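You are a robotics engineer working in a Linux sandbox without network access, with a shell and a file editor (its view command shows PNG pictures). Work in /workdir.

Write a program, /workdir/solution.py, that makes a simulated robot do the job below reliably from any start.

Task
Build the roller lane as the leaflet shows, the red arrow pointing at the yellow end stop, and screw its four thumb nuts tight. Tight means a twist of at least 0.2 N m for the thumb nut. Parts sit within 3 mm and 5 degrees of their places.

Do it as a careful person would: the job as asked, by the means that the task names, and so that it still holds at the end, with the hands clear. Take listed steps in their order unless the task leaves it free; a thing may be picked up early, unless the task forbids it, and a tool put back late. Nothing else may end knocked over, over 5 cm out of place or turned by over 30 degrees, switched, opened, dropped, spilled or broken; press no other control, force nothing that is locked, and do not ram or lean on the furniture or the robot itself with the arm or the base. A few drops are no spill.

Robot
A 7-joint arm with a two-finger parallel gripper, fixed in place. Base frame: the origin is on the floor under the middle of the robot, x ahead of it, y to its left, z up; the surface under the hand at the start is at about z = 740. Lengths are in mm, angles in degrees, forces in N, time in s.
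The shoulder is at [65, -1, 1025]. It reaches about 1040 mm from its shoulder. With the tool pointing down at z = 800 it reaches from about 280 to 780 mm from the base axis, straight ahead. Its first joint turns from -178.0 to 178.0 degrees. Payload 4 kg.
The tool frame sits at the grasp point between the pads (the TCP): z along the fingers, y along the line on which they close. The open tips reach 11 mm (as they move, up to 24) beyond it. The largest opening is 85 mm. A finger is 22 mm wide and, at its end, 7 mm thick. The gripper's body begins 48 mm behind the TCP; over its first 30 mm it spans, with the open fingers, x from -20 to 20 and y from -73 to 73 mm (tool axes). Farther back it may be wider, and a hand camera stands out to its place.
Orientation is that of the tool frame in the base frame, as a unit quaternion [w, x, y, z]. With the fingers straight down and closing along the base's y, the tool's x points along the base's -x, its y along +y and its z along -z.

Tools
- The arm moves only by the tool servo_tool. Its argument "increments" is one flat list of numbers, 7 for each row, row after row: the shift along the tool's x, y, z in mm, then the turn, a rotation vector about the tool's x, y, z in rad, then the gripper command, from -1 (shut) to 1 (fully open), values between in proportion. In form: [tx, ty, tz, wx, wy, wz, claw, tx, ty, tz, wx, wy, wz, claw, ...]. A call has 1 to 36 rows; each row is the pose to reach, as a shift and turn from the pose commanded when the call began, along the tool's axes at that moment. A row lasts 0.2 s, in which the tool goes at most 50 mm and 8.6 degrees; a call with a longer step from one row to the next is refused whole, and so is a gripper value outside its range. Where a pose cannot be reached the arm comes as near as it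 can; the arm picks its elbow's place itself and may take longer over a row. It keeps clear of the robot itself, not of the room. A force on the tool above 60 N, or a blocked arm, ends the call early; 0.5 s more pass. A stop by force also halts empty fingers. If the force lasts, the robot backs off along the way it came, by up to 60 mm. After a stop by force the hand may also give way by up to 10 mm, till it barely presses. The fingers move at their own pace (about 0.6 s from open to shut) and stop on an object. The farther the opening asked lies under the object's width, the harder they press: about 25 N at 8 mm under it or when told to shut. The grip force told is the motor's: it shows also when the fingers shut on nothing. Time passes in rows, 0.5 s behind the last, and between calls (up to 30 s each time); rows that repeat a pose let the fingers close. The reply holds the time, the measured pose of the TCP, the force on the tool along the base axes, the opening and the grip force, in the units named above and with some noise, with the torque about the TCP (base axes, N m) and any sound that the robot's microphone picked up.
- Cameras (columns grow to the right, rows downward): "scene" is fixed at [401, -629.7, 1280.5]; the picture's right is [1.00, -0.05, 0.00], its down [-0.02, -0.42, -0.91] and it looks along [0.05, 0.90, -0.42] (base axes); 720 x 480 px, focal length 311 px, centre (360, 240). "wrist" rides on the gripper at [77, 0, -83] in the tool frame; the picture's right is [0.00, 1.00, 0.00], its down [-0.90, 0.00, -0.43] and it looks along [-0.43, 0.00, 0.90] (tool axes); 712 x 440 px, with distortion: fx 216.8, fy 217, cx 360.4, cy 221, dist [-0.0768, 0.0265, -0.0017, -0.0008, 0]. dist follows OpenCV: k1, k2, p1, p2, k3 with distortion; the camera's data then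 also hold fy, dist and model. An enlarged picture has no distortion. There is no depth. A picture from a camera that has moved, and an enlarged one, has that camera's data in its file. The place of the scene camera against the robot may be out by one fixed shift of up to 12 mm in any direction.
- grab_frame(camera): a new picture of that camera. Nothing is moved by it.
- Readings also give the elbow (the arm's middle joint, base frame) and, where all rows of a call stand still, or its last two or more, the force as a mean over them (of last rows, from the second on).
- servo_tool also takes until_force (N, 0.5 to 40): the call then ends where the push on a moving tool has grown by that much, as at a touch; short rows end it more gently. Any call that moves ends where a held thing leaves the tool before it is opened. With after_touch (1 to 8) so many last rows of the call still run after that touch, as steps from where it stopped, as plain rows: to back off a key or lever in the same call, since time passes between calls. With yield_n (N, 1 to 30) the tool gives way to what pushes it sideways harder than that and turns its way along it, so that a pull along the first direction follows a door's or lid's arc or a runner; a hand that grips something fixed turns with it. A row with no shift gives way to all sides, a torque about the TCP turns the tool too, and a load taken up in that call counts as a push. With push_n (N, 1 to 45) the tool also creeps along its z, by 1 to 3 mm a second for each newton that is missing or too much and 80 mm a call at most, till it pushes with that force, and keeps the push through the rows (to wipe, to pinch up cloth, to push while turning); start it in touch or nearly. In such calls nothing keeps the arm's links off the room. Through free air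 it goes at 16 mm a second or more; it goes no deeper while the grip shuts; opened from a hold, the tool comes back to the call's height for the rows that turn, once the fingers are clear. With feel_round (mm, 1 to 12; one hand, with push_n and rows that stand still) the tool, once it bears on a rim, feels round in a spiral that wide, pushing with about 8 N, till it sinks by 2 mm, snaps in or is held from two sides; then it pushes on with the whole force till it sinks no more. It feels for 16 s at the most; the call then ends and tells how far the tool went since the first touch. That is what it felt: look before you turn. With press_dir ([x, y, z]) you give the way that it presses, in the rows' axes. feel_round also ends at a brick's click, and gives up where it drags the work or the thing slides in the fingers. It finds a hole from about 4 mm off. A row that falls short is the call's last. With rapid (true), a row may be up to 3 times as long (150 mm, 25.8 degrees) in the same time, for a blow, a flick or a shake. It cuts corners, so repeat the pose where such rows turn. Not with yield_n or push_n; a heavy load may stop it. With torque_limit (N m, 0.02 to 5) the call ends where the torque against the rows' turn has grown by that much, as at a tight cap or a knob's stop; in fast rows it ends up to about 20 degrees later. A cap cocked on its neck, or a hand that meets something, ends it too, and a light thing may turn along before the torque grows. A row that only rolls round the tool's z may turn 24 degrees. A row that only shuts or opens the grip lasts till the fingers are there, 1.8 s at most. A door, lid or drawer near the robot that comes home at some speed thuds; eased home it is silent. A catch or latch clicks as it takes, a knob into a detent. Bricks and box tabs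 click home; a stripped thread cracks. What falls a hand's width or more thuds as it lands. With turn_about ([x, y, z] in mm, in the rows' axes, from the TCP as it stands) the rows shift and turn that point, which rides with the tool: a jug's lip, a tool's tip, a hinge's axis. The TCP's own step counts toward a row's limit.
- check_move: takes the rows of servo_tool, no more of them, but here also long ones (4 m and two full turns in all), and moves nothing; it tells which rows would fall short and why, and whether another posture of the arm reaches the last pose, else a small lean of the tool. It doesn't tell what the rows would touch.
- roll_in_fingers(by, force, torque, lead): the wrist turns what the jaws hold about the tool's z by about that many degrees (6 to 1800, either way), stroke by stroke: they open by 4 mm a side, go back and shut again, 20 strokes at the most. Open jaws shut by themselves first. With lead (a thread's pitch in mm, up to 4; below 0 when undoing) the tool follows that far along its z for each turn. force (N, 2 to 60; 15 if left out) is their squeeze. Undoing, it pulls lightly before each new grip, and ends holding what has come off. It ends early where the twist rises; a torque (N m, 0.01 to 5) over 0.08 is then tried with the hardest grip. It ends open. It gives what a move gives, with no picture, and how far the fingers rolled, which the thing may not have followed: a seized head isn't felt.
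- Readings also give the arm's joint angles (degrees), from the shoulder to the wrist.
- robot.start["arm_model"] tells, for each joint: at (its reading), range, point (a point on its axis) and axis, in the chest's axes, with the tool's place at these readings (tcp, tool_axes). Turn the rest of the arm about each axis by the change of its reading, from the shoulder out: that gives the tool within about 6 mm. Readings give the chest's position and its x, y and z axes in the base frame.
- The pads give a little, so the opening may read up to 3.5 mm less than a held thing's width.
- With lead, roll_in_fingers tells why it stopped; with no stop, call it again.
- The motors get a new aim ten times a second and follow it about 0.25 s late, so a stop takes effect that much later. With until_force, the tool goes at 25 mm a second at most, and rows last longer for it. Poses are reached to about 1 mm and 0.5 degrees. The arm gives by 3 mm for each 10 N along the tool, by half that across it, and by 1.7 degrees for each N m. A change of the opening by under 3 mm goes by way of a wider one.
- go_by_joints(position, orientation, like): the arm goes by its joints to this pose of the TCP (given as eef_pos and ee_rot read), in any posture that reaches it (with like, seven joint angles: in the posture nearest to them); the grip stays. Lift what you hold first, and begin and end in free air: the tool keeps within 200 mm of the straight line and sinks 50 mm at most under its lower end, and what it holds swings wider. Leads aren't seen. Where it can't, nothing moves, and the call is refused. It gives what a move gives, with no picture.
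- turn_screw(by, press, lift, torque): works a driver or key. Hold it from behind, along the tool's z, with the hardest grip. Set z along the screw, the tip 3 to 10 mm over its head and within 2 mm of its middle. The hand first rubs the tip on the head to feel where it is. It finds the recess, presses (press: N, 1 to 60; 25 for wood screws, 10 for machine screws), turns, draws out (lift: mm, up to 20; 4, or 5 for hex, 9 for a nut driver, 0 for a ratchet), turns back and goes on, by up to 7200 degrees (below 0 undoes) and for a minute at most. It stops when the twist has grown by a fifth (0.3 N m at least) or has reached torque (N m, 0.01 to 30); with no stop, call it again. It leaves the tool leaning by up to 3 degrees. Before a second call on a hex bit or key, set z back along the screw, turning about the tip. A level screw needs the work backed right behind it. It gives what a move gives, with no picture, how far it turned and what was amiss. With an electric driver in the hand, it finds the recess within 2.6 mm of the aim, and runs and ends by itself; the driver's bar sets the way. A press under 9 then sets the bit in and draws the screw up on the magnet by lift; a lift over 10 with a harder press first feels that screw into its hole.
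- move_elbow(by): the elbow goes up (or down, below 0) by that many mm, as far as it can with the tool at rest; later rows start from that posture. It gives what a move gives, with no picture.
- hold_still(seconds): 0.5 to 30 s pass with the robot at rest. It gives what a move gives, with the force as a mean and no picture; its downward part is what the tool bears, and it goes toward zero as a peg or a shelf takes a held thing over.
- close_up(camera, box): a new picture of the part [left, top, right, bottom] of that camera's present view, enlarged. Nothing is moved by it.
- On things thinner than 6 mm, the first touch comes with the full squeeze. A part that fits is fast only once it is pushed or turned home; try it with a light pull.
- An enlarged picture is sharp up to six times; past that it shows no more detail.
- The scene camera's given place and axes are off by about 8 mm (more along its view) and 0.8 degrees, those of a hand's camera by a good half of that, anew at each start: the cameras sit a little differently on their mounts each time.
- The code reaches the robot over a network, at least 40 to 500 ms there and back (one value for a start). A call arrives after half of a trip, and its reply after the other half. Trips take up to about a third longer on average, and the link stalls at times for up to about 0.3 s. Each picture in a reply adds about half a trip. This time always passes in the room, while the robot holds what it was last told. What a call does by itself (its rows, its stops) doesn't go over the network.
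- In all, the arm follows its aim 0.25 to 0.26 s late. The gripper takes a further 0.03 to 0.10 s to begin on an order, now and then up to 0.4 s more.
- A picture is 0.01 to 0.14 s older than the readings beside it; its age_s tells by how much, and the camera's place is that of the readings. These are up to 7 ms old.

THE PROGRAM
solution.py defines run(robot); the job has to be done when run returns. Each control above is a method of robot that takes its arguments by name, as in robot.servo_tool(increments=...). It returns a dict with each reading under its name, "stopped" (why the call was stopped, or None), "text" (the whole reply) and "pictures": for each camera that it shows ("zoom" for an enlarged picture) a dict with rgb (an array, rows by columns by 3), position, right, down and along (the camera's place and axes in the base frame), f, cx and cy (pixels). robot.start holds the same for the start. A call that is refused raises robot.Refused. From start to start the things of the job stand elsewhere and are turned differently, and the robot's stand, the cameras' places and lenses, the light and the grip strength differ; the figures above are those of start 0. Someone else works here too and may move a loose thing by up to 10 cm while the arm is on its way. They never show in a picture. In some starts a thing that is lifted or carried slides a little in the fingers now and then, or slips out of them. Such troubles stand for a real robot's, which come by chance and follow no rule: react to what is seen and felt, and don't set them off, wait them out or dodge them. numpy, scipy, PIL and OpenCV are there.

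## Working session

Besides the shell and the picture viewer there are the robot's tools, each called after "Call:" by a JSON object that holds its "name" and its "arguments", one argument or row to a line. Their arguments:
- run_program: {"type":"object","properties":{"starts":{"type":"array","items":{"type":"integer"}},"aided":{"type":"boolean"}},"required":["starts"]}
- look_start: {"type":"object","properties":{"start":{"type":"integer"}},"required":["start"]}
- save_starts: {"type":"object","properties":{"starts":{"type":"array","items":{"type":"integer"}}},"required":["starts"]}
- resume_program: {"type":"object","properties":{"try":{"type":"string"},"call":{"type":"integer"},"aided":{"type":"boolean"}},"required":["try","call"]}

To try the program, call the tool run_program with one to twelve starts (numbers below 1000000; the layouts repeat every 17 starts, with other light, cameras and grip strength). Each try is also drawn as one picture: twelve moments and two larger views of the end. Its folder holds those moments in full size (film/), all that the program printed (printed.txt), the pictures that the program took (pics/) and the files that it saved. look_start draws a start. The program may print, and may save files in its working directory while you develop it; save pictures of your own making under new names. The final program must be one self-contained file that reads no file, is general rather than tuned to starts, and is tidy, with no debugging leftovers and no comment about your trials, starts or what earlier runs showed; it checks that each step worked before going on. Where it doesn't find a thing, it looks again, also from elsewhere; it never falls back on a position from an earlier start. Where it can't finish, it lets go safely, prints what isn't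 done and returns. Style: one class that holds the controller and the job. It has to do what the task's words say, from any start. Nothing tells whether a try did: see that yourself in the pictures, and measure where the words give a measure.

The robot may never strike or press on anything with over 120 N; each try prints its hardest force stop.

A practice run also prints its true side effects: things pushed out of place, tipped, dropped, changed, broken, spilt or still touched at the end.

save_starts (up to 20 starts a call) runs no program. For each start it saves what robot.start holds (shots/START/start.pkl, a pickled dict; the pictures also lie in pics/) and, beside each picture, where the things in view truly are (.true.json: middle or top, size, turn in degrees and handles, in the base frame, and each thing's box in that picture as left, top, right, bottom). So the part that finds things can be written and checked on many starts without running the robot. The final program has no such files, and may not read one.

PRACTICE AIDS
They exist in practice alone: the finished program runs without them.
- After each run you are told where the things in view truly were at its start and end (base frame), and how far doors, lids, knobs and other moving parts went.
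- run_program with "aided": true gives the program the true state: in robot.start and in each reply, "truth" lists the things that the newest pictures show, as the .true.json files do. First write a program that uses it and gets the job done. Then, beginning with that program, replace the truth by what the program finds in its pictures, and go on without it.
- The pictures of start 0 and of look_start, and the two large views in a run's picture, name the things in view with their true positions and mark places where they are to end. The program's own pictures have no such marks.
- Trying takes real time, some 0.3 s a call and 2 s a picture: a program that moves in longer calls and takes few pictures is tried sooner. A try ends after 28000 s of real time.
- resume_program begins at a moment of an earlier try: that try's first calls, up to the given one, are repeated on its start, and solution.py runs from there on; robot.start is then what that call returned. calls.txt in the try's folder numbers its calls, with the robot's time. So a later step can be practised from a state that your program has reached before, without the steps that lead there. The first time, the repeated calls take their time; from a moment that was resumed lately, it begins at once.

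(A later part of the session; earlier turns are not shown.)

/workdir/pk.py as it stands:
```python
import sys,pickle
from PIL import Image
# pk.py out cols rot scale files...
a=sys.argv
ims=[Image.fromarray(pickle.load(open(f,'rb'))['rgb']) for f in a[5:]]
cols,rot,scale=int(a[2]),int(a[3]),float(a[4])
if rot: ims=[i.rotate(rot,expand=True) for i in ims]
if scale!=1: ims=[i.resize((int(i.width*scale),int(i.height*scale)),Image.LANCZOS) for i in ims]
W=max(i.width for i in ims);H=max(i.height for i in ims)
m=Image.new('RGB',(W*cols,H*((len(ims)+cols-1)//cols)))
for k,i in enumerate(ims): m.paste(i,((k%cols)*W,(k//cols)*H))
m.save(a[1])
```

View /workdir/pics/m.png

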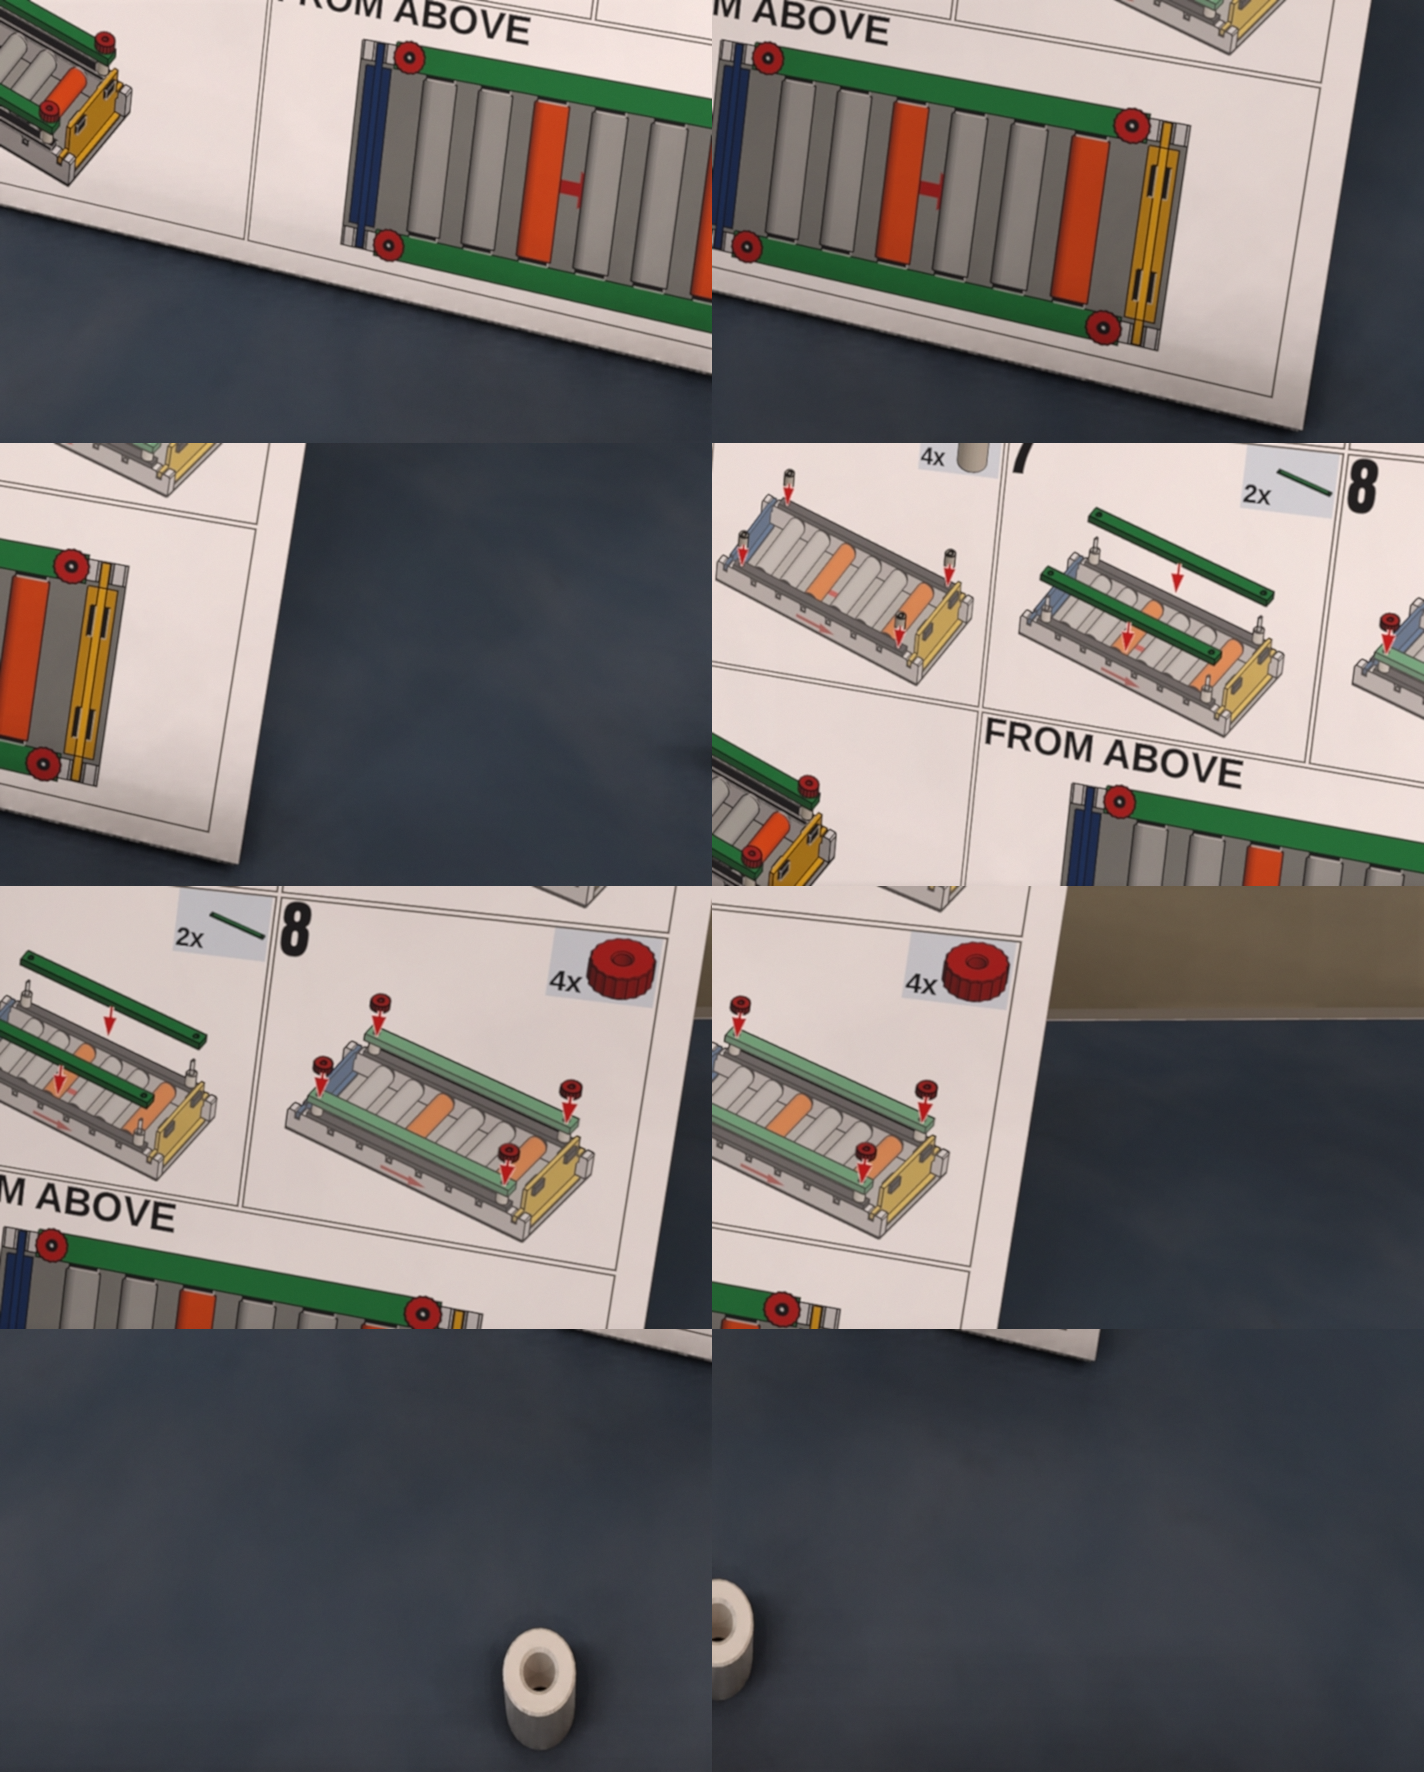

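View /workdir/pics/m2.png

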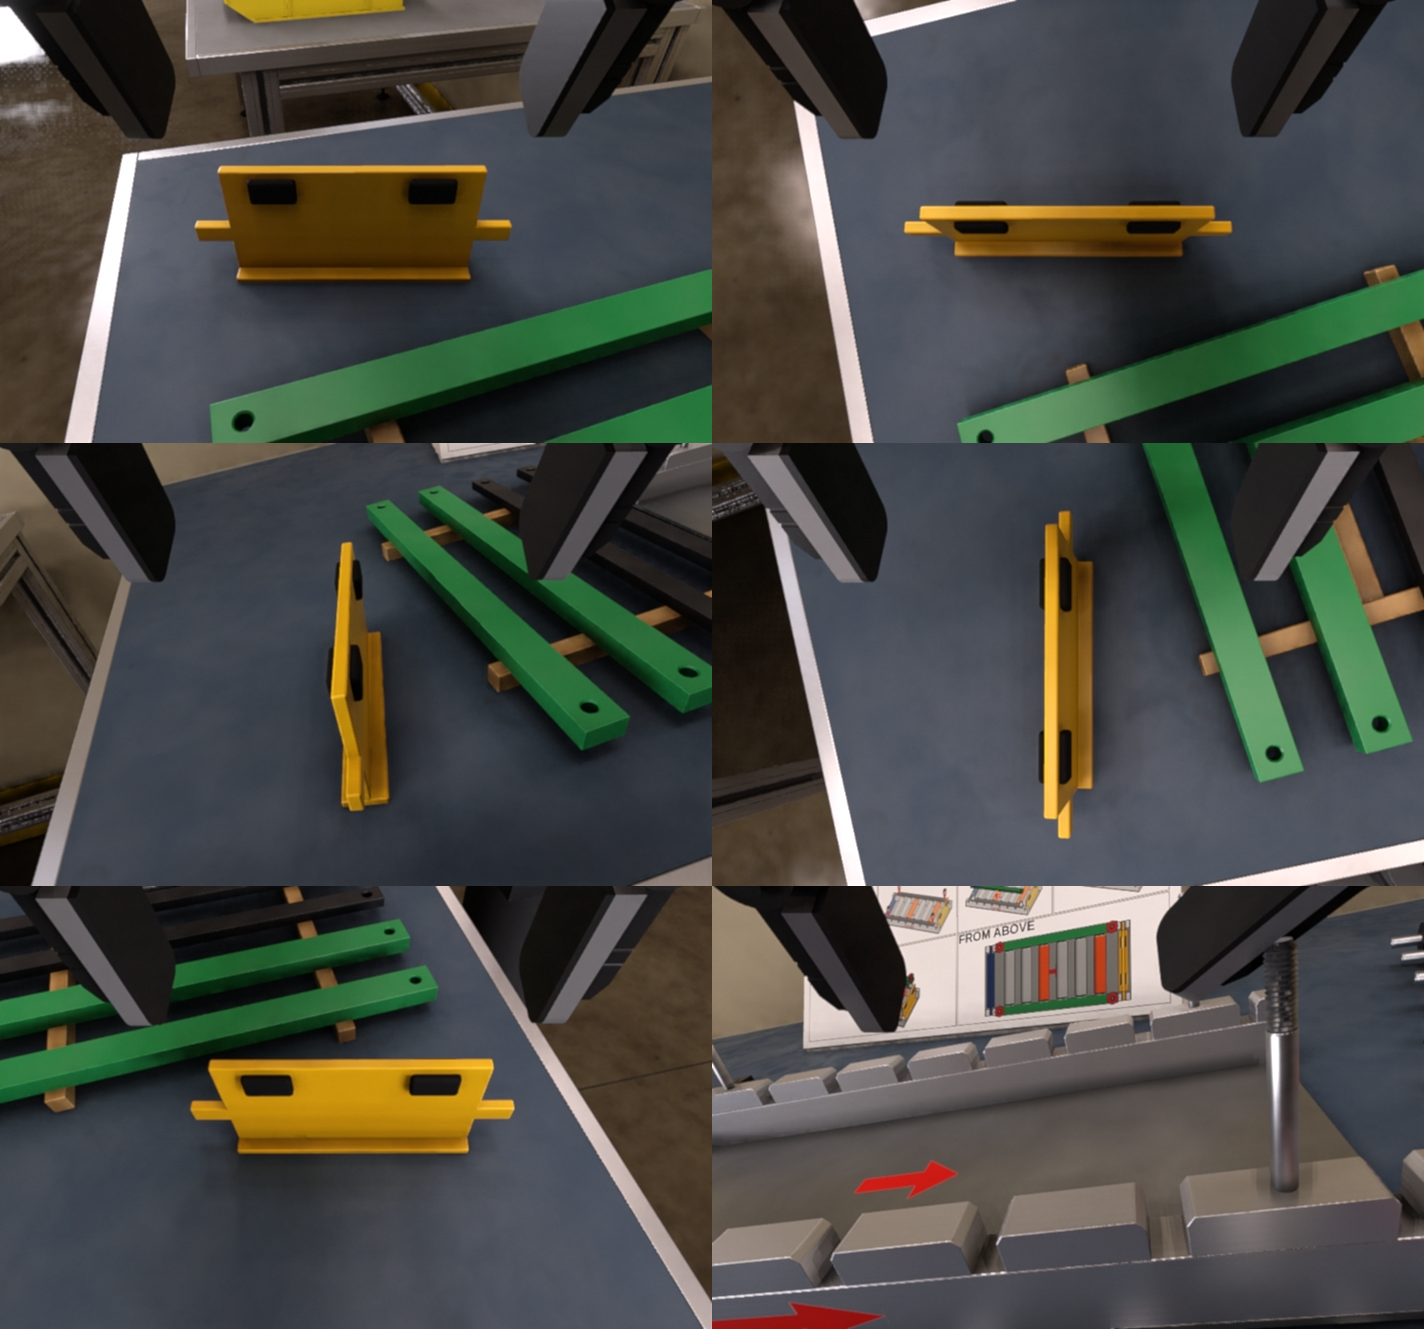

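```bash
cd /workdir && python3 - <<'E'
import pickle,numpy as np
np.set_printoptions(precision=1,suppress=True,linewidth=200)
from scipy.spatial.transform import Rotation as Rot
def fk(m,q):
    R=np.eye(3);t=np.zeros(3);pts=[];ax=[]
    for a,p,d in zip(m['axis'],m['point'],np.array(q)-m['at']):
        a=np.array(a)/np.linalg.norm(a);p=np.array(p)
        pts.append(R@p+t);ax.append(R@a)
        Ri=Rot.from_rotvec(a*np.radians(d)).as_matrix()
        t=R@(p-Ri@p)+t;R=R@Ri
    return R@m['tcp']+t,R@np.array(m['tool_axes']).T,np.array(pts),np.array(ax)
for s in range(17):
    d=pickle.load(open(f'shots/{s}/start.pkl','rb'));m=d['arm_model']
    p,R,pts,ax=fk(m,np.zeros(7))
    print(s,p,pts[1],pts[3],pts[5],d['joint angles'])
    if s==0: print(pts,ax,R)
    w=d['pictures']['wrist'];Rt=Rot.from_quat(np.roll(d['ee_rot'],-1)).as_matrix()
    print('     cam in tool',Rt.T@(w['position']-d['eef_pos']),np.round(Rt.T@w['along']*1000),np.round(Rt.T@w['right']*1000))
d=pickle.load(open(f'shots/4/start.pkl','rb'));m=d['arm_model']
import re
for l in open('runs/004_start4/printed.txt'):
    g=re.findall(r'\[([^\]]*)\]',l)
    if len(g)>=4:
        p=np.array(eval(g[1]));q=eval(g[-1]);print(p,fk(m,q)[0]+d['chest position']-p)
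for n in ('end0','fr0','leaf6'):
    v=pickle.load(open(f'runs/004_start4/{n}.pkl','rb'));print([t['name'] for t in v['truth']] if isinstance(v['truth'],list) else v['truth'])
E
```

```text
0 [  60.     1.4 1044.7] [60.  -5.4  0. ] [ 60.   -5.3 420.8] [ 60.1   1.1 735.2] [75.9, 24.5, 0.5, 85.5, -0.2, 70.0, 104.6]
[[  60.     0.  -128.4]
 [  60.    -5.4    0. ]
 [  60.   -11.7  210.4]
 [  60.    -5.3  420.8]
 [  60.     1.   629.2]
 [  60.1    1.1  735.2]
 [  60.     1.3  902.6]] [[ 0.  0.  1.]
 [-0.  1.  0.]
 [-0. -0. -1.]
 [-0.  1. -0.]
 [-0. -0. -1.]
 [-0.  1.  0.]
 [ 0.  0. -1.]] [[-1. -0. -0.]
 [ 0. -1. -0.]
 [-0. -0.  1.]]
     cam in tool [ 76.4  -0.1 -84.4] [-431.    0.  902.] [   0. 1000.   -0.]
1 [  59.8    1.3 1044.5] [60.  -5.4  0. ] [ 60.   -5.3 420.7] [ 59.9   1.2 735. ] [26.1, 15.7, -11.8, 78.9, 3.2, 85.6, 142.3]
     cam in tool [ 77.2  -0.4 -83.6] [-428.   -1.  904.] [   0. 1000.    1.]
2 [  60.     1.4 1044.6] [60.  -5.4 -0. ] [ 60.   -5.3 420.8] [ 60.    1.2 735.1] [3.4, 13.8, 28.9, 91.0, -6.8, 76.9, -153.7]
     cam in tool [ 76.3  -0.5 -84. ] [-430.    0.  903.] [   1. 1000.    1.]
3 [  60.     1.3 1044.7] [60.  -5.4  0. ] [ 60.   -5.4 420.8] [ 60.    1.2 735.2] [-70.0, 18.2, 0.7, 86.2, -0.2, 75.6, -109.3]
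     cam in tool [ 77.7   0.3 -84. ] [-430.   -2.  903.] [  -1. 1000.    2.]
4 [  59.9    1.3 1044.5] [60.  -5.4  0. ] [ 60.   -5.4 420.7] [ 59.9   1.1 735. ] [-12.2, 15.5, -45.4, 102.5, 11.9, 66.9, 143.2]
     cam in tool [ 77.2  -0.6 -83.8] [-431.    0.  902.] [   0. 1000.   -0.]
5 [  59.8    1.3 1044.6] [60.  -5.4  0. ] [ 59.9  -5.4 420.8] [ 60.    1.2 735.1] [-46.1, 33.4, -83.4, 83.1, 33.2, 92.1, 145.3]
     cam in tool [ 77.7  -0.7 -84.2] [-432.    2.  902.] [   1. 1000.   -2.]
6 [  59.9    1.3 1044.6] [60.  -5.4  0. ] [ 60.   -5.3 420.7] [ 59.9   1.1 735.1] [3.1, 15.3, -31.1, 83.3, 7.9, 83.6, 145.9]
     cam in tool [ 77.6   0.1 -83.7] [-430.   -1.  903.] [   0. 1000.    1.]
7 [  59.9    1.3 1044.6] [60.  -5.4 -0. ] [ 59.9  -5.4 420.7] [ 59.9   1.1 735.1] [-2.7, 30.6, -40.5, 80.2, 19.9, 76.4, 141.5]
     cam in tool [ 77.4  -0.1 -84.2] [-431.    1.  902.] [  -0. 1000.   -1.]
8 [  60.     1.2 1044.7] [60.  -5.4 -0. ] [ 60.   -5.3 420.8] [ 59.9   1.1 735.2] [-3.2, 28.4, -22.6, 82.0, 11.0, 71.9, 159.5]
     cam in tool [ 77.3   0.8 -84.4] [-430.    2.  903.] [   0. 1000.   -2.]
9 [  59.9    1.4 1044.5] [60.  -5.4  0. ] [ 60.   -5.4 420.7] [ 59.9   1.2 735. ] [-50.6, 12.6, 0.9, 99.8, -0.2, 67.6, -128.4]
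     cam in tool [ 76.2  -0.3 -83.9] [-430.   -0.  903.] [  -0. 1000.    0.]
10 [  60.     1.3 1044.6] [60.  -5.4  0. ] [ 60.   -5.4 420.8] [ 60.    1.2 735.1] [-58.5, 19.4, 5.1, 81.6, -1.7, 79.1, -116.4]
     cam in tool [ 76.1  -0.6 -84.3] [-430.    1.  903.] [  -0. 1000.   -1.]
11 [  60.1    1.3 1044.6] [60.  -5.3  0. ] [ 60.   -5.4 420.8] [ 60.    1.2 735.1] [-34.5, 22.7, -63.6, 84.8, 20.3, 85.0, 150.9]
     cam in tool [ 76.3  -0.1 -83.9] [-431.    0.  902.] [  -0. 1000.   -1.]
12 [  60.1    1.3 1044.6] [60.  -5.3  0. ] [ 60.   -5.4 420.7] [ 60.    1.1 735.1] [82.5, 7.3, 0.0, 91.9, 0.0, 80.8, 97.5]
     cam in tool [ 76.2  -0.3 -83.9] [-431.   -0.  902.] [   2. 1000.    1.]
13 [  59.9    1.4 1044.6] [60.  -5.4  0. ] [ 60.   -5.3 420.8] [ 60.    1.2 735.1] [78.3, 20.9, -4.5, 87.6, 1.7, 71.5, 96.9]
     cam in tool [ 77.4   0.3 -84.2] [-429.    0.  903.] [  -0. 1000.   -0.]
14 [  60.     1.4 1044.7] [60.  -5.4 -0. ] [ 59.9  -5.3 420.8] [ 60.    1.2 735.2] [-10.2, 28.3, 33.4, 79.6, -15.6, 76.6, -136.0]
     cam in tool [ 77.6   0.  -83.9] [-431.   -0.  902.] [  -1. 1000.    0.]
15 [  60.     1.3 1044.6] [60.  -5.4  0. ] [ 60.   -5.3 420.8] [ 60.    1.3 735.1] [-15.1, 26.9, 31.0, 73.9, -13.6, 82.7, -135.0]
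     cam in tool [ 76.4  -0.3 -83.8] [-432.   -2.  902.] [  -1. 1000.    2.]
16 [  60.1    1.3 1044.6] [60.  -5.4  0. ] [ 60.1  -5.4 420.7] [ 60.1   1.2 735.1] [-46.8, 43.3, -95.5, 88.1, 43.3, 95.1, 134.1]
     cam in tool [ 76.3  -0.3 -83.7] [-431.    1.  902.] [  -1. 1000.   -2.]
[608.8 -22.2 999.1] [-0.1  0.4  0.3]
[ 446.4   98.9 1001.5] [-0.4 -0.2  0.4]
[375.4 383.9 896.6] [-0.  -0.3 -0.1]
[401.2 482.5 921.1] [-1.   0.2 -0.3]
[305.3 485.1 888. ] [-0.1 -0.5 -0.2]
[422.1 446.8 917.2] [ 0.   0.5 -0.3]
[413.  527.1 914.1] [ 0.1 -0.1  0.6]
[442.4  69.8 937.9] [-0.2 -0.3  0.5]
[399.1 -85.7 836.8] [ 0.1  0.3 -0.1]
[516.1 -85.6 876.1] [-0.1 -0.6 -0.3]
[481.2 -18.5 872.9] [-0.1  0.5  0.5]
[ 504.  -344.8  779.1] [ 0.4 -0.4 -0.1]
[ 509.9 -440.1  771.5] [ 0.1 -0.3  0.6]
[ 449.7 -417.6  770.5] [ 0.2 -0.  -0.2]
[ 449.4 -417.6  770.4] [ 0.1 -0.5  0. ]
['lane frame', 'steel roller', 'steel roller', 'brake roller', 'steel roller', 'steel roller', 'brake roller', 'end stop', 'entry plate', 'spacer', 'spacer', 'keeper strip', 'guide rail', 'spacer', 'spacer', 'keeper strip']
['lane frame', 'steel roller', 'steel roller', 'brake roller', 'steel roller', 'steel roller', 'brake roller', 'end stop', 'entry plate', 'spacer', 'spacer', 'keeper strip', 'guide rail', 'spacer', 'spacer', 'keeper strip']
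['lane frame', 'steel roller', 'steel roller', 'brake roller', 'steel roller', 'steel roller', 'brake roller', 'end stop', 'entry plate', 'spacer', 'spacer', 'keeper strip', 'guide rail', 'spacer', 'spacer', 'keeper strip']
```

View /workdir/runs/003_start4/film.png

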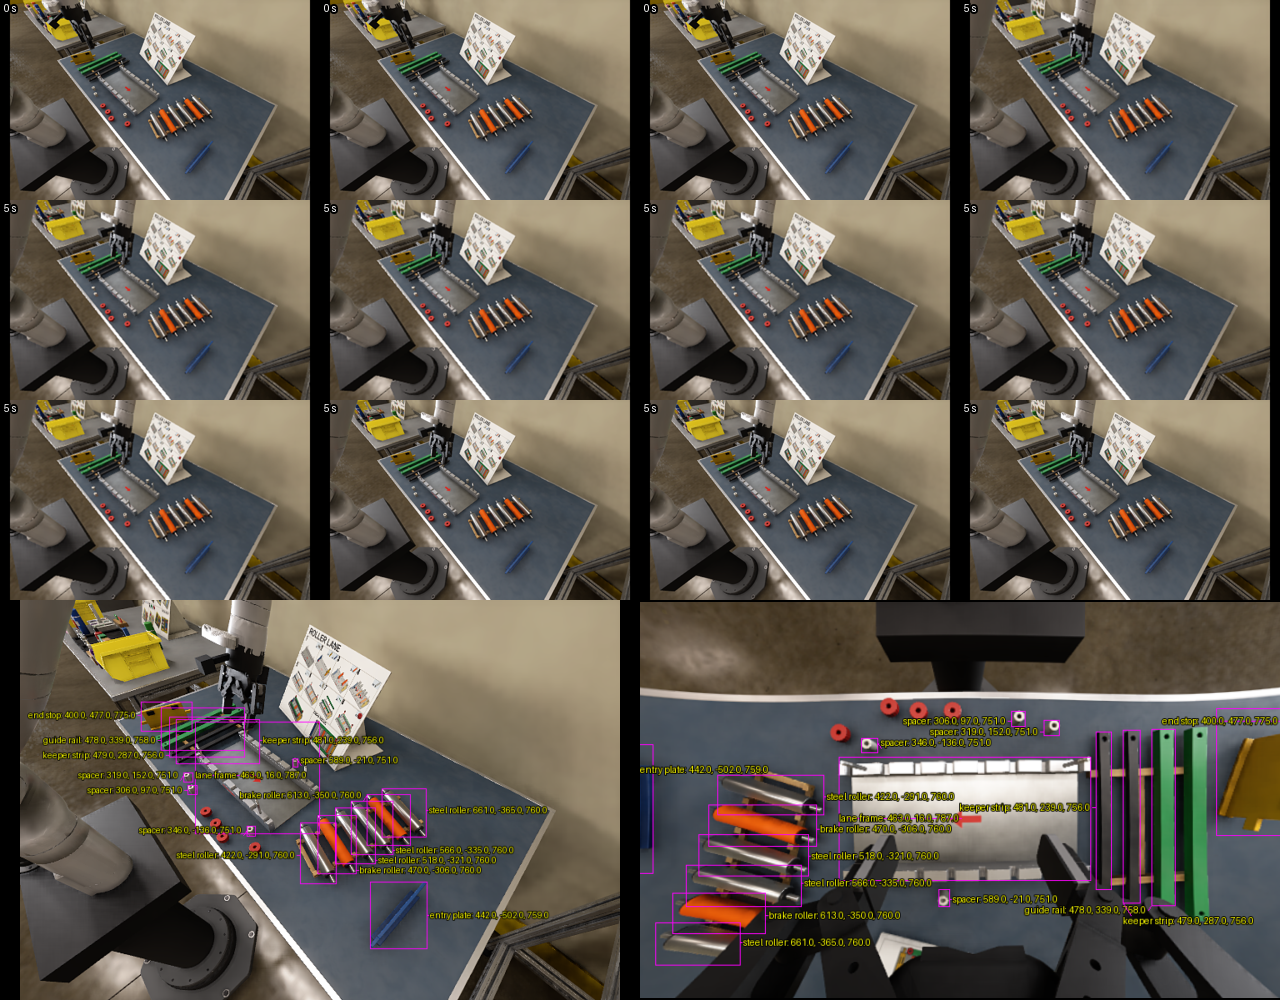

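```bash
cd /workdir && cat > xlib.py <<'E'
import numpy as np, time, pickle, cv2
from scipy.spatial.transform import Rotation as Rot
np.set_printoptions(precision=2,suppress=True,linewidth=200)
def q2R(q): return Rot.from_quat([q[1],q[2],q[3],q[0]]).as_matrix()
def rv(v): return Rot.from_rotvec(v).as_matrix()
def Rz(a): return rv([0,0,np.radians(a)])
def Ry(a): return rv([0,np.radians(a),0])
def Rx(a): return rv([np.radians(a),0,0])
def wrap(a): return (a+180)%360-180
FLIP=np.diag([-1.,1,-1])
def down(yaw,pitch=0,roll=0): return Rz(yaw)@Rx(roll)@Ry(pitch)@FLIP
def proj(v,P):
    P=np.atleast_2d(P)-v['position']
    c=np.stack([P@v['right'],P@v['down'],P@v['along']],1)
    x=c[:,0]/c[:,2];y=c[:,1]/c[:,2]
    if 'dist' in v:
        k1,k2,p1,p2,k3=v['dist'];r2=x*x+y*y;f=1+k1*r2+k2*r2*r2
        x,y=x*f+2*p1*x*y+p2*(r2+2*x*x),y*f+p1*(r2+2*y*y)+2*p2*x*y
    return np.stack([v['f']*x+v['cx'],v.get('fy',v['f'])*y+v['cy']],1)
def ray(v,uv):
    uv=np.atleast_2d(np.array(uv,float))
    K=np.array([[v['f'],0,v['cx']],[0,v.get('fy',v['f']),v['cy']],[0,0,1]])
    xy=cv2.undistortPoints(uv[:,None],K,np.array(v.get('dist',[0]*5),float))[:,0]
    d=xy[:,:1]*v['right']+xy[:,1:]*v['down']+v['along']
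    return d/np.linalg.norm(d,axis=1,keepdims=True)
def hit(v,uv,z):
    d=ray(v,uv); return v['position']+d*((z-v['position'][2])/d[:,2:])
SH=np.array([60,0,1024.8]);L1,L2,L3=420.8,314.3,309.5
def ik(p,R):
    w=p-L3*R[:,2]-SH;d=np.linalg.norm(w)
    c=(d*d-L1*L1-L2*L2)/(2*L1*L2)
    if abs(c)>1: return None
    j4=np.degrees(np.arccos(c));j1=np.degrees(np.arctan2(w[1],w[0]))
    j2=np.degrees(np.arctan2(np.hypot(w[0],w[1]),w[2])-np.arccos((d*d+L1*L1-L2*L2)/(2*d*L1)))
    a,b,c=Rot.from_matrix(Ry(-j2-j4)@Rz(-j1)@R@np.diag([-1.,-1,1])).as_euler('ZYZ',degrees=True)
    return np.array([j1,j2,0,j4,-a,b,-c])
def ok(p,R,m7=150):
    q=ik(np.array(p,float),R)
    return q is not None and 15<q[3]<142 and q[5]<113 and abs(q[6])<m7
def split(p,R):
    d=p-SH;az=np.degrees(np.arctan2(d[1],d[0]));Q=Rz(-az)@R
    ax=np.cross([0,0,-1.],Q[:,2]);s=np.linalg.norm(ax);t=ax*(np.arcsin(min(s,1))/s if s>1e-9 else 1)
    x=(rv(-t)@Q)[:,0]
    return np.array([az,np.hypot(d[0],d[1]),p[2],t[0],t[1],np.degrees(np.arctan2(x[1],x[0]))])
def join(c):
    Z=Rz(c[0]);return np.array([SH[0],SH[1],c[2]])+Z[:,0]*c[1],Z@rv([c[3],c[4],0])@down(c[5]+180)
class X:
    def __init__(s,r):
        s.r=r; s.g=1; s.take(r.start); s.p,s.R=s.mp,s.mR
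    def take(s,o):
        s.o=o;s.mp=np.array(o['eef_pos']);s.mR=q2R(o['ee_rot'])
    def rows(s,poses,hold=1,**kw):
        poses=list(poses)+[poses[-1]]*hold
        for k in range(0,len(poses),36):
            ch=poses[k:k+36];rows=[]
            for p,R in ch: rows+=[*(s.R.T@(p-s.p)),*Rot.from_matrix(s.R.T@R).as_rotvec(),s.g]
            o=s.r.servo_tool(increments=[float(x) for x in rows],**kw);s.take(o)
            s.p,s.R=ch[-1]
            e=s.mp-s.p;er=np.degrees(Rot.from_matrix(s.mR@s.R.T).as_rotvec())
            print('mv',np.round(s.p,1),'err',e,er,o['stopped'],o['ft_force'],o['width'],o['joint angles'],o['time'])
            if o['stopped'] or np.linalg.norm(e)>10:
                print(o['text']);s.p,s.R=s.mp,s.mR;break
        return o
    def line(s,p,R=None,speed=40,**kw):
        p=np.array(p,float)
        if R is None: R=s.R
        w=Rot.from_matrix(s.R.T@R).as_rotvec()
        n=int(max(np.linalg.norm(p-s.p)/speed,np.degrees(np.linalg.norm(w))/8))+1
        return s.rows([(s.p+(p-s.p)*i/n,s.R@rv(w*i/n)) for i in range(1,n+1)],**kw)
    def move(s,p,R,speed=40,**kw):
        p=np.array(p,float)
        if not ok(p,R): print('NOT OK',p,ik(p,R));return None
        a,b=split(s.p,s.R),split(p,R)
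        n=1
        while True:
            ps=[join(a+(b-a)*i/n) for i in range(n+1)]
            if all(np.linalg.norm(u[0]-v[0])<speed and np.degrees(Rot.from_matrix(u[1].T@v[1]).magnitude())<8 for u,v in zip(ps,ps[1:])):break
            n+=1
        return s.rows(ps[1:],**kw)
    def joints(s,p,R):
        p=np.array(p,float)
        o=s.r.go_by_joints(position=p.tolist(),orientation=np.roll(Rot.from_matrix(R).as_quat(),1).tolist(),like=ik(p,R).tolist())
        s.take(o);s.p,s.R=p,R;print('joints',p,s.mp-p,o['joint angles'],ik(p,R),o['time'],o['stopped'])
    def pic(s,name,box=None,cam='wrist'):
        o=s.r.grab_frame(camera=cam) if box is None else s.r.close_up(camera=cam,box=[int(round(b)) for b in box])
        for k,v in o['pictures'].items():
            v=dict(v); v['truth']=o.get('truth'); v['tcp']=s.o['eef_pos']; v['rot']=s.o['ee_rot']; v['width']=s.o['width']
            pickle.dump(v,open(f'{name}.pkl','wb')); 
        return v
    def cam(s):
        C=np.array([[0,1,0],[-.9025,0,-.4307],[-.4307,0,.9025]])
        return dict(position=s.mp+s.mR@np.array([77,0,-84]),right=s.mR@C[0],down=s.mR@C[1],along=s.mR@C[2],f=216.8,fy=217,cx=360.4,cy=221,dist=[-0.0768,0.0265,-0.0017,-0.0008,0])
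    def zoom(s,name,P,mag):
        u,v=proj(s.cam(),P)[0]; w,h=356/mag,220/mag
        u=np.clip(u,w,712-w);v=np.clip(v,h,440-h)
        return s.pic(name,[u-w,v-h,u+w,v+h])
    def aim(s,P,dist,yaw,elev,off=0):
        a=np.radians(yaw);e=np.radians(elev)
        d=np.array([np.cos(a)*np.cos(e),np.sin(a)*np.cos(e),-np.sin(e)])
        R=down(yaw,(elev-off)-64.5)
        return s.move(np.array(P)-d*dist-R@np.array([77,0,-84]),R)
def things(t,name):
    t=t['things'] if isinstance(t,dict) else t
    return [x for x in t if x['name']==name]
E
cat xlib.py > solution.py; cat >> solution.py <<'E'
def run(robot):
    x=X(robot);T=robot.start['truth']
    F=things(T,'lane frame')[0];A=np.array([*F['centre'][:2],744.]);fy=F['yaw'];RF=Rz(fy)
    az=np.degrees(np.arctan2(A[1],A[0]-60))
    x.joints([450,100,1100],down(az+180))
    k=0
    for rel,h,pitch,dx,dy in [(0,330,0,0,0),(0,130,0,0,0),(90,130,0,0,0),(135,130,0,-40,0),(90,200,25,0,0),(90,150,-20,0,0),(0,160,20,0,0),(0,160,0,-30,90),(-90,130,0,0,0),(-135,130,0,-60,0),(-90,200,25,0,0),(-90,150,-20,0,0)]:
        R=down(az+180+rel,pitch)
        if x.move(A+[0,0,h]+R[:,0]*dx+R[:,1]*dy,R): x.zoom(f'cal{k:02d}',A,5); x.pic(f'full{k:02d}')
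        k+=1
    k=0
    for lx,ly,yaw,el,d in [(145,80,180,80,200),(145,-80,180,80,200),(-145,80,180,80,200),(-145,-80,180,80,200),(0,80,180,80,200),(145,80,180,50,220),(145,-80,180,50,220),(165,80,270,50,220),(165,80,90,50,220)]:
        P=A+RF@[lx,ly,40]
        if x.aim(P,d+30,az+yaw,el): x.zoom(f'fr{k}',P,4)
        k+=1
    x.move([450,-200,1000],down(160))
    for nm,dd,mag in (('entry plate',230,2.3),('brake roller',230,2.3),('steel roller',230,2.3)):
        t=things(T,nm)[0]
        for i,(yaw,el) in enumerate([(0,45),(0,85),(90,45),(90,85),(180,45),(180,85),(270,45)]):
            if x.aim(t['centre'],dd,t['yaw']+yaw,el): x.zoom(f'{nm[:3]}{i}',t['centre'],mag)
E
```

```text
(no output)
```

Call:
{"name": "run_program", "arguments": {
  "starts": [4],
  "aided": true
}}

```text
start 4: the program ran to its end; ended at 125 s after 86 calls; force stops 0; side effects: none; picture: runs/005_start4/film.png
truly, at the start (base frame, mm): lane frame middle [463.0, 16.0, 787.0], turned -89.0 degrees; steel roller middle [566.0, -335.0, 760.0], turned -17.0 degrees; steel roller middle [422.0, -291.0, 760.0], turned -17.0 degrees; brake roller middle [470.0, -306.0, 760.0], turned -17.0 degrees; steel roller middle [661.0, -365.0, 760.0], turned -17.0 degrees; steel roller middle [518.0, -321.0, 760.0], turned -17.0 degrees; brake roller middle [613.0, -350.0, 760.0], turned -17.0 degrees; end stop middle [400.0, 477.0, 775.0], turned 75.0 degrees; entry plate middle [442.0, -502.0, 759.0], turned 88.0 degrees; spacer middle [589.0, -21.0, 751.0], turned 49.0 degrees; spacer middle [346.0, -136.0, 751.0], turned 16.0 degrees; keeper strip middle [481.0, 239.0, 756.0], turned 2.0 degrees; guide rail middle [478.0, 339.0, 758.0], turned 2.0 degrees; spacer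 middle [319.0, 152.0, 751.0], turned -139.0 degrees; spacer middle [306.0, 97.0, 751.0], turned -49.0 degrees; keeper strip middle [479.0, 287.0, 756.0], turned 2.0 degrees
truly, at the end (base frame, mm): lane frame middle [463.0, 16.0, 787.0], turned -89.0 degrees; steel roller middle [566.0, -335.0, 760.0], turned -17.0 degrees; steel roller middle [422.0, -291.0, 760.0], turned -17.0 degrees; brake roller middle [470.0, -306.0, 760.0], turned -17.0 degrees; steel roller middle [661.0, -365.0, 760.0], turned -17.0 degrees; steel roller middle [518.0, -321.0, 760.0], turned -17.0 degrees; brake roller middle [613.0, -350.0, 760.0], turned -17.0 degrees; end stop middle [400.0, 477.0, 775.0], turned 75.0 degrees; entry plate middle [442.0, -502.0, 759.0], turned 88.0 degrees; spacer middle [589.0, -21.0, 751.0], turned 49.0 degrees; spacer middle [346.0, -136.0, 751.0], turned 16.0 degrees; keeper strip middle [481.0, 239.0, 756.0], turned 2.0 degrees; guide rail middle [478.0, 339.0, 758.0], turned 2.0 degrees; spacer middle [319.0, 152.0, 751.0], turned -139.0 degrees; spacer middle [306.0, 97.0, 751.0], turned -49.0 degrees; keeper strip middle [479.0, 287.0, 756.0], turned 2.0 degrees
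68.5
NOT OK [ 439.84 -563.97  868.16] None
mv [ 442.8 -479.4  882.5] err [0.81 0.25 2.12] [ 0.05  0.17 -0.25] None [0.6, 0.0, -0.6] 84.9 [-25.6, 43.0, 31.9, 83.3, -9.7, 43.7, -38.7] 71.3
NOT OK [ 503.97 -504.16  868.16] None
mv [ 419.4 -501.2  882.5] err [ 0.15 -0.09  0.42] [-0.18 -0.   -0.24] None [0.0, -0.6, -0.2] 84.9 [-71.5, 44.0, -15.0, 77.6, -9.4, 49.0, 64.8] 74.7
mv [ 444.2 -440.   868.2] err [ 0.14 -0.27 -1.16] [ 0.04 -0.25  0.07] None [-0.7, -0.3, -0.3] 84.9 [-49.5, 40.0, -13.6, 88.5, 34.8, 44.9, 104.4] 78.3
NOT OK [ 441.21 -524.65  882.48] None
mv [ 380.  -499.8  868.2] err [-0.03 -0.26 -0.86] [ 0.13  0.16 -0.07] None [0.4, 0.2, 0.6] 84.9 [-49.2, 44.6, 30.7, 83.0, -47.3, 59.0, -84.9] 86.3
mv [ 410.7 -287.9  869.2] err [-0.4   1.87 -0.66] [-0.24  0.1   0.15] None [0.4, 1.0, 0.4] 84.9 [-20.2, 25.7, 33.8, 120.2, -52.3, 31.0, -103.4] 88.6
NOT OK [ 491.67 -312.63  883.48] [ -32.75   53.63    0.     55.1     5.46   91.05 -165.1 ]
mv [ 451.9 -365.3  869.2] err [ 0.33  0.9  -0.26] [ 0.07 -0.19 -0.2 ] None [0.3, 0.2, -0.2] 84.9 [-44.3, 47.9, 15.7, 71.2, -27.5, 76.9, -41.0] 92.0
mv [ 476.6 -284.3  883.5] err [-0.43  0.73 -0.08] [-0.15  0.05  0.23] None [0.0, 0.6, 0.3] 84.9 [1.0, 37.9, 36.4, 95.6, -1.6, 47.9, -77.4] 94.2
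mv [ 529.3 -324.1  869.2] err [-0.   -0.67  1.14] [-0.15 -0.15 -0.02] None [0.5, 0.1, -0.7] 84.9 [-30.9, 59.7, 3.8, 44.0, 2.1, 94.9, 16.1] 97.8
mv [ 448.3 -299.4  883.5] err [ 0.37 -0.73 -0.08] [-0.09  0.14  0.16] None [0.4, 1.3, 0.6] 84.9 [-50.5, 25.8, -9.6, 112.0, -10.8, 24.3, 34.8] 100.0
mv [ 488.1 -246.7  869.2] err [-0.13  0.7   0.34] [-0.1  -0.11 -0.05] None [-0.2, -0.2, 0.1] 84.9 [-23.9, 36.0, -9.3, 95.3, 31.7, 53.7, 69.2] 103.6
mv [ 506.7 -316.9  869.2] err [ 0.5   0.37 -1.26] [ 0.   -0.05 -0.03] None [0.0, 0.0, 0.2] 84.9 [-14.6, 36.3, 37.9, 103.0, -51.3, 39.6, -115.0] 111.6
NOT OK [ 587.67 -341.63  883.48] None
mv [ 547.9 -394.3  869.2] err [-1.47 -1.4  -0.26] [-0.   -0.13 -0.03] None [-0.4, 0.3, 0.4] 84.9 [-41.9, 60.7, 17.4, 43.1, -31.1, 89.8, -51.3] 115.0
mv [ 572.6 -313.3  883.5] err [-0.83  1.13  0.12] [-0.   -0.03 -0.09] None [-0.3, -0.1, -0.4] 84.9 [-2.9, 49.4, 36.9, 72.2, -8.1, 60.9, -75.5] 117.2
NOT OK [ 625.3  -353.13  869.16] None
mv [ 544.3 -328.4  883.5] err [ 0.47 -0.43  0.52] [-0.07  0.14  0.05] None [-0.5, 0.5, 0.0] 84.9 [-42.7, 35.0, -7.2, 94.1, -5.4, 32.0, 24.7] 120.8
mv [ 584.1 -275.7  869.2] err [-0.13  0.3  -0.96] [ 0.17  0.06 -0.25] None [-0.3, 0.2, -1.6] 84.9 [-23.4, 47.7, -10.9, 71.6, 30.5, 65.2, 74.8] 124.3
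```

```bash
cd /workdir && R=runs/005_start4; head -28 $R/printed.txt | cut -c1-190; ls $R/*.pkl | xargs -n1 basename | tr '\n' ' '; python3 pk.py pics/m.png 3 0 0.8 $R/fr?.pkl $R/cal0{1,4}.pkl;  python3 pk.py pics/m2.png 3 180 0.8 $R/ent?.pkl $R/bra{0,2,3}.pkl $R/ste{0,3,5}.pkl
```

```text
joints [ 450.  100. 1100.] [-0.2  0.4 -0.6] [13.6, 12.4, -0.9, 82.5, 0.3, 85.2, -12.4] [ 14.38  12.27   0.    82.56  -0.    85.17 -12.11] 8.6 None
mv [ 463.   16. 1074.] err [-1.9 -1.4  1.2] [-0.12  0.11 -0.21] None [0.6, 0.0, -0.2] 84.9 [4.2, 12.5, 3.0, 86.9, -0.6, 80.8, 0.9] 10.0
mv [463.  16. 874.] err [-3.2 -1.6  2.2] [-0.12  0.11 -0.21] None [0.6, 0.4, -0.3] 84.9 [3.6, 24.8, 2.3, 109.8, -1.2, 45.5, 1.4] 12.4
mv [463.  16. 874.] err [ 0.4 -0.5  0.4] [-0.16 -0.    0.24] None [-0.3, 0.4, 0.1] 84.9 [-13.7, 27.4, -21.9, 108.7, 13.7, 46.5, 77.1] 15.9
mv [492.4 -11.1 874. ] err [-0.28  0.74 -0.8 ] [ 0.11 -0.04  0.02] None [1.2, -0.3, -0.1] 84.9 [-23.5, 32.6, -32.1, 103.2, 21.7, 50.3, 118.6] 18.3
mv [463.  16. 944.] err [ 0.6 -1.   0.4] [-0.08  0.06  0.07] None [0.1, 0.6, 0.9] 84.9 [-40.5, 28.6, -35.6, 101.0, -9.7, 60.1, 105.2] 20.9
mv [463.  16. 894.] err [ 1.  -0.7  0. ] [-0.2  -0.09  0.05] None [0.1, 0.8, -0.1] 84.9 [5.3, 28.0, -16.1, 106.2, 32.0, 57.8, 52.3] 23.2
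mv [463.  16. 904.] err [ 0.2 -0.4  0.7] [ 0.05 -0.03  0.06] None [0.5, -0.3, 0.9] 84.9 [-2.1, 13.1, -4.8, 126.5, 3.3, 20.5, -3.0] 27.0
mv [436.6 -75.1 904. ] err [-0.79  1.42  1.3 ] [ 0.   -0.11  0.02] None [0.4, -0.8, 0.1] 84.9 [-14.0, 20.2, -3.5, 110.6, 1.6, 49.2, 12.0] 28.8
mv [463.  16. 874.] err [0.5 1.  0.6] [ 0.08 -0.08 -0.  ] None [0.2, -0.3, 0.2] 84.9 [14.9, 25.6, 17.4, 109.9, -10.5, 45.9, -79.5] 32.4
mv [503.7  60.1 874. ] err [-0.01 -0.28 -0.8 ] [-0.21 -0.09 -0.09] None [-0.1, -0.1, -0.1] 84.9 [27.4, 31.8, 29.2, 101.8, -19.0, 51.3, -122.7] 34.8
mv [463.  16. 944.] err [ 0.4 -0.5 -0.5] [0.17 0.04 0.13] None [-0.8, -0.3, -0.1] 84.9 [42.2, 25.5, 31.3, 103.2, 13.3, 60.0, -107.7] 37.3
mv [463.  16. 894.] err [-0.4  1.  -0.3] [-0.29  0.06  0.13] None [-0.2, -0.3, 0.1] 84.9 [-1.5, 26.8, 14.9, 107.3, -30.6, 57.3, -53.2] 39.7
mv [ 533.7 -128.1  909. ] err [ 0.48 -0.25 -0.18] [-0.07 -0.02 -0.09] None [-0.2, 0.1, 0.3] 84.9 [-18.7, 24.1, 0.1, 105.8, -9.6, 36.0, 28.1] 43.5
mv [ 373.7 -130.8  909. ] err [-0.24  2.04 -1.28] [-0.06 -0.13 -0.09] None [-0.2, -0.2, 0.3] 84.9 [-32.6, 8.0, -2.7, 130.6, -16.3, 29.1, 45.5] 45.4
mv [528.7 161.9 909. ] err [0.35 0.79 0.62] [-0.05 -0.02 -0.2 ] None [0.7, 0.1, -0.1] 84.9 [24.3, 24.5, 2.8, 104.9, 6.9, 36.2, -25.0] 48.4
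mv [368.7 159.1 909. ] err [ 0.02 -1.21  2.42] [ 0.08 -0.13 -0.3 ] None [-0.2, -0.4, -0.4] 84.9 [38.3, 8.2, 4.6, 129.3, 14.9, 30.0, -43.8] 50.4
mv [531.2  16.9 909. ] err [2.12 2.67 0.02] [-0.06  0.21 -0.2 ] None [0.6, -0.6, -0.2] 84.9 [3.6, 21.8, 1.9, 109.6, -1.3, 33.3, 1.2] 52.6
mv [ 610.6 -125.   913.5] err [0.32 0.8  0.13] [ 0.04 -0.14 -0.2 ] None [0.9, 0.1, 0.3] 84.9 [-9.3, 52.2, 4.7, 50.6, -0.1, 91.3, 14.8] 54.7
mv [ 450.6 -127.8  913.5] err [-0.31 -0.31 -2.27] [-0.08 -0.25 -0.18] None [-0.6, 0.2, 0.3] 84.9 [-12.0, 31.5, 4.7, 91.8, 2.2, 70.4, 17.5] 56.7
mv [543.3 -82.5 913.5] err [ 1.62  0.31 -1.17] [ 0.02  0.27 -0.18] None [-0.6, 0.4, -0.3] 84.9 [-9.8, 32.5, -14.0, 91.1, 25.6, 60.1, 76.6] 60.1
mv [ 548.5 -212.6  913.5] err [ 0.45  1.25 -0.17] [-0.04  0.21 -0.04] None [0.0, 0.1, -0.1] 84.9 [-20.4, 42.7, 19.4, 71.7, -24.8, 78.1, -44.3] 65.7
mv [ 450. -200. 1000.] err [ 0.6 -0.6  1. ] [-0.02 -0.11 -0.15] None [0.1, 0.8, 0.0] 84.9 [-20.9, 19.9, 9.0, 90.7, -3.3, 69.5, 10.3] 68.5
NOT OK [ 439.84 -563.97  868.16] None
mv [ 442.8 -479.4  882.5] err [0.81 0.25 2.12] [ 0.05  0.17 -0.25] None [0.6, 0.0, -0.6] 84.9 [-25.6, 43.0, 31.9, 83.3, -9.7, 43.7, -38.7] 71.3
NOT OK [ 503.97 -504.16  868.16] None
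mv [ 419.4 -501.2  882.5] err [ 0.15 -0.09  0.42] [-0.18 -0.   -0.24] None [0.0, -0.6, -0.2] 84.9 [-71.5, 44.0, -15.0, 77.6, -9.4, 49.0, 64.8] 74.7
mv [ 444.2 -440.   868.2] err [ 0.14 -0.27 -1.16] [ 0.04 -0.25  0.07] None [-0.7, -0.3, -0.3] 84.9 [-49.5, 40.0, -13.6, 88.5, 34.8, 44.9, 104.4] 78.3
bra0.pkl bra2.pkl bra3.pkl bra4.pkl bra5.pkl bra6.pkl cal00.pkl cal01.pkl cal02.pkl cal03.pkl cal04.pkl cal05.pkl cal06.pkl cal07.pkl cal08.pkl cal09.pkl cal10.pkl cal11.pkl ent1.pkl ent3.pkl ent4.pkl ent6.pkl fr0.pkl fr1.pkl fr2.pkl fr3.pkl fr4.pkl fr5.pkl fr6.pkl fr7.pkl fr8.pkl full00.pkl full01.pkl full02.pkl full03.pkl full04.pkl full05.pkl full06.pkl full07.pkl full08.pkl full09.pkl full10.pkl full11.pkl ste0.pkl ste2.pkl ste3.pkl ste5.pkl ste6.pkl 
```

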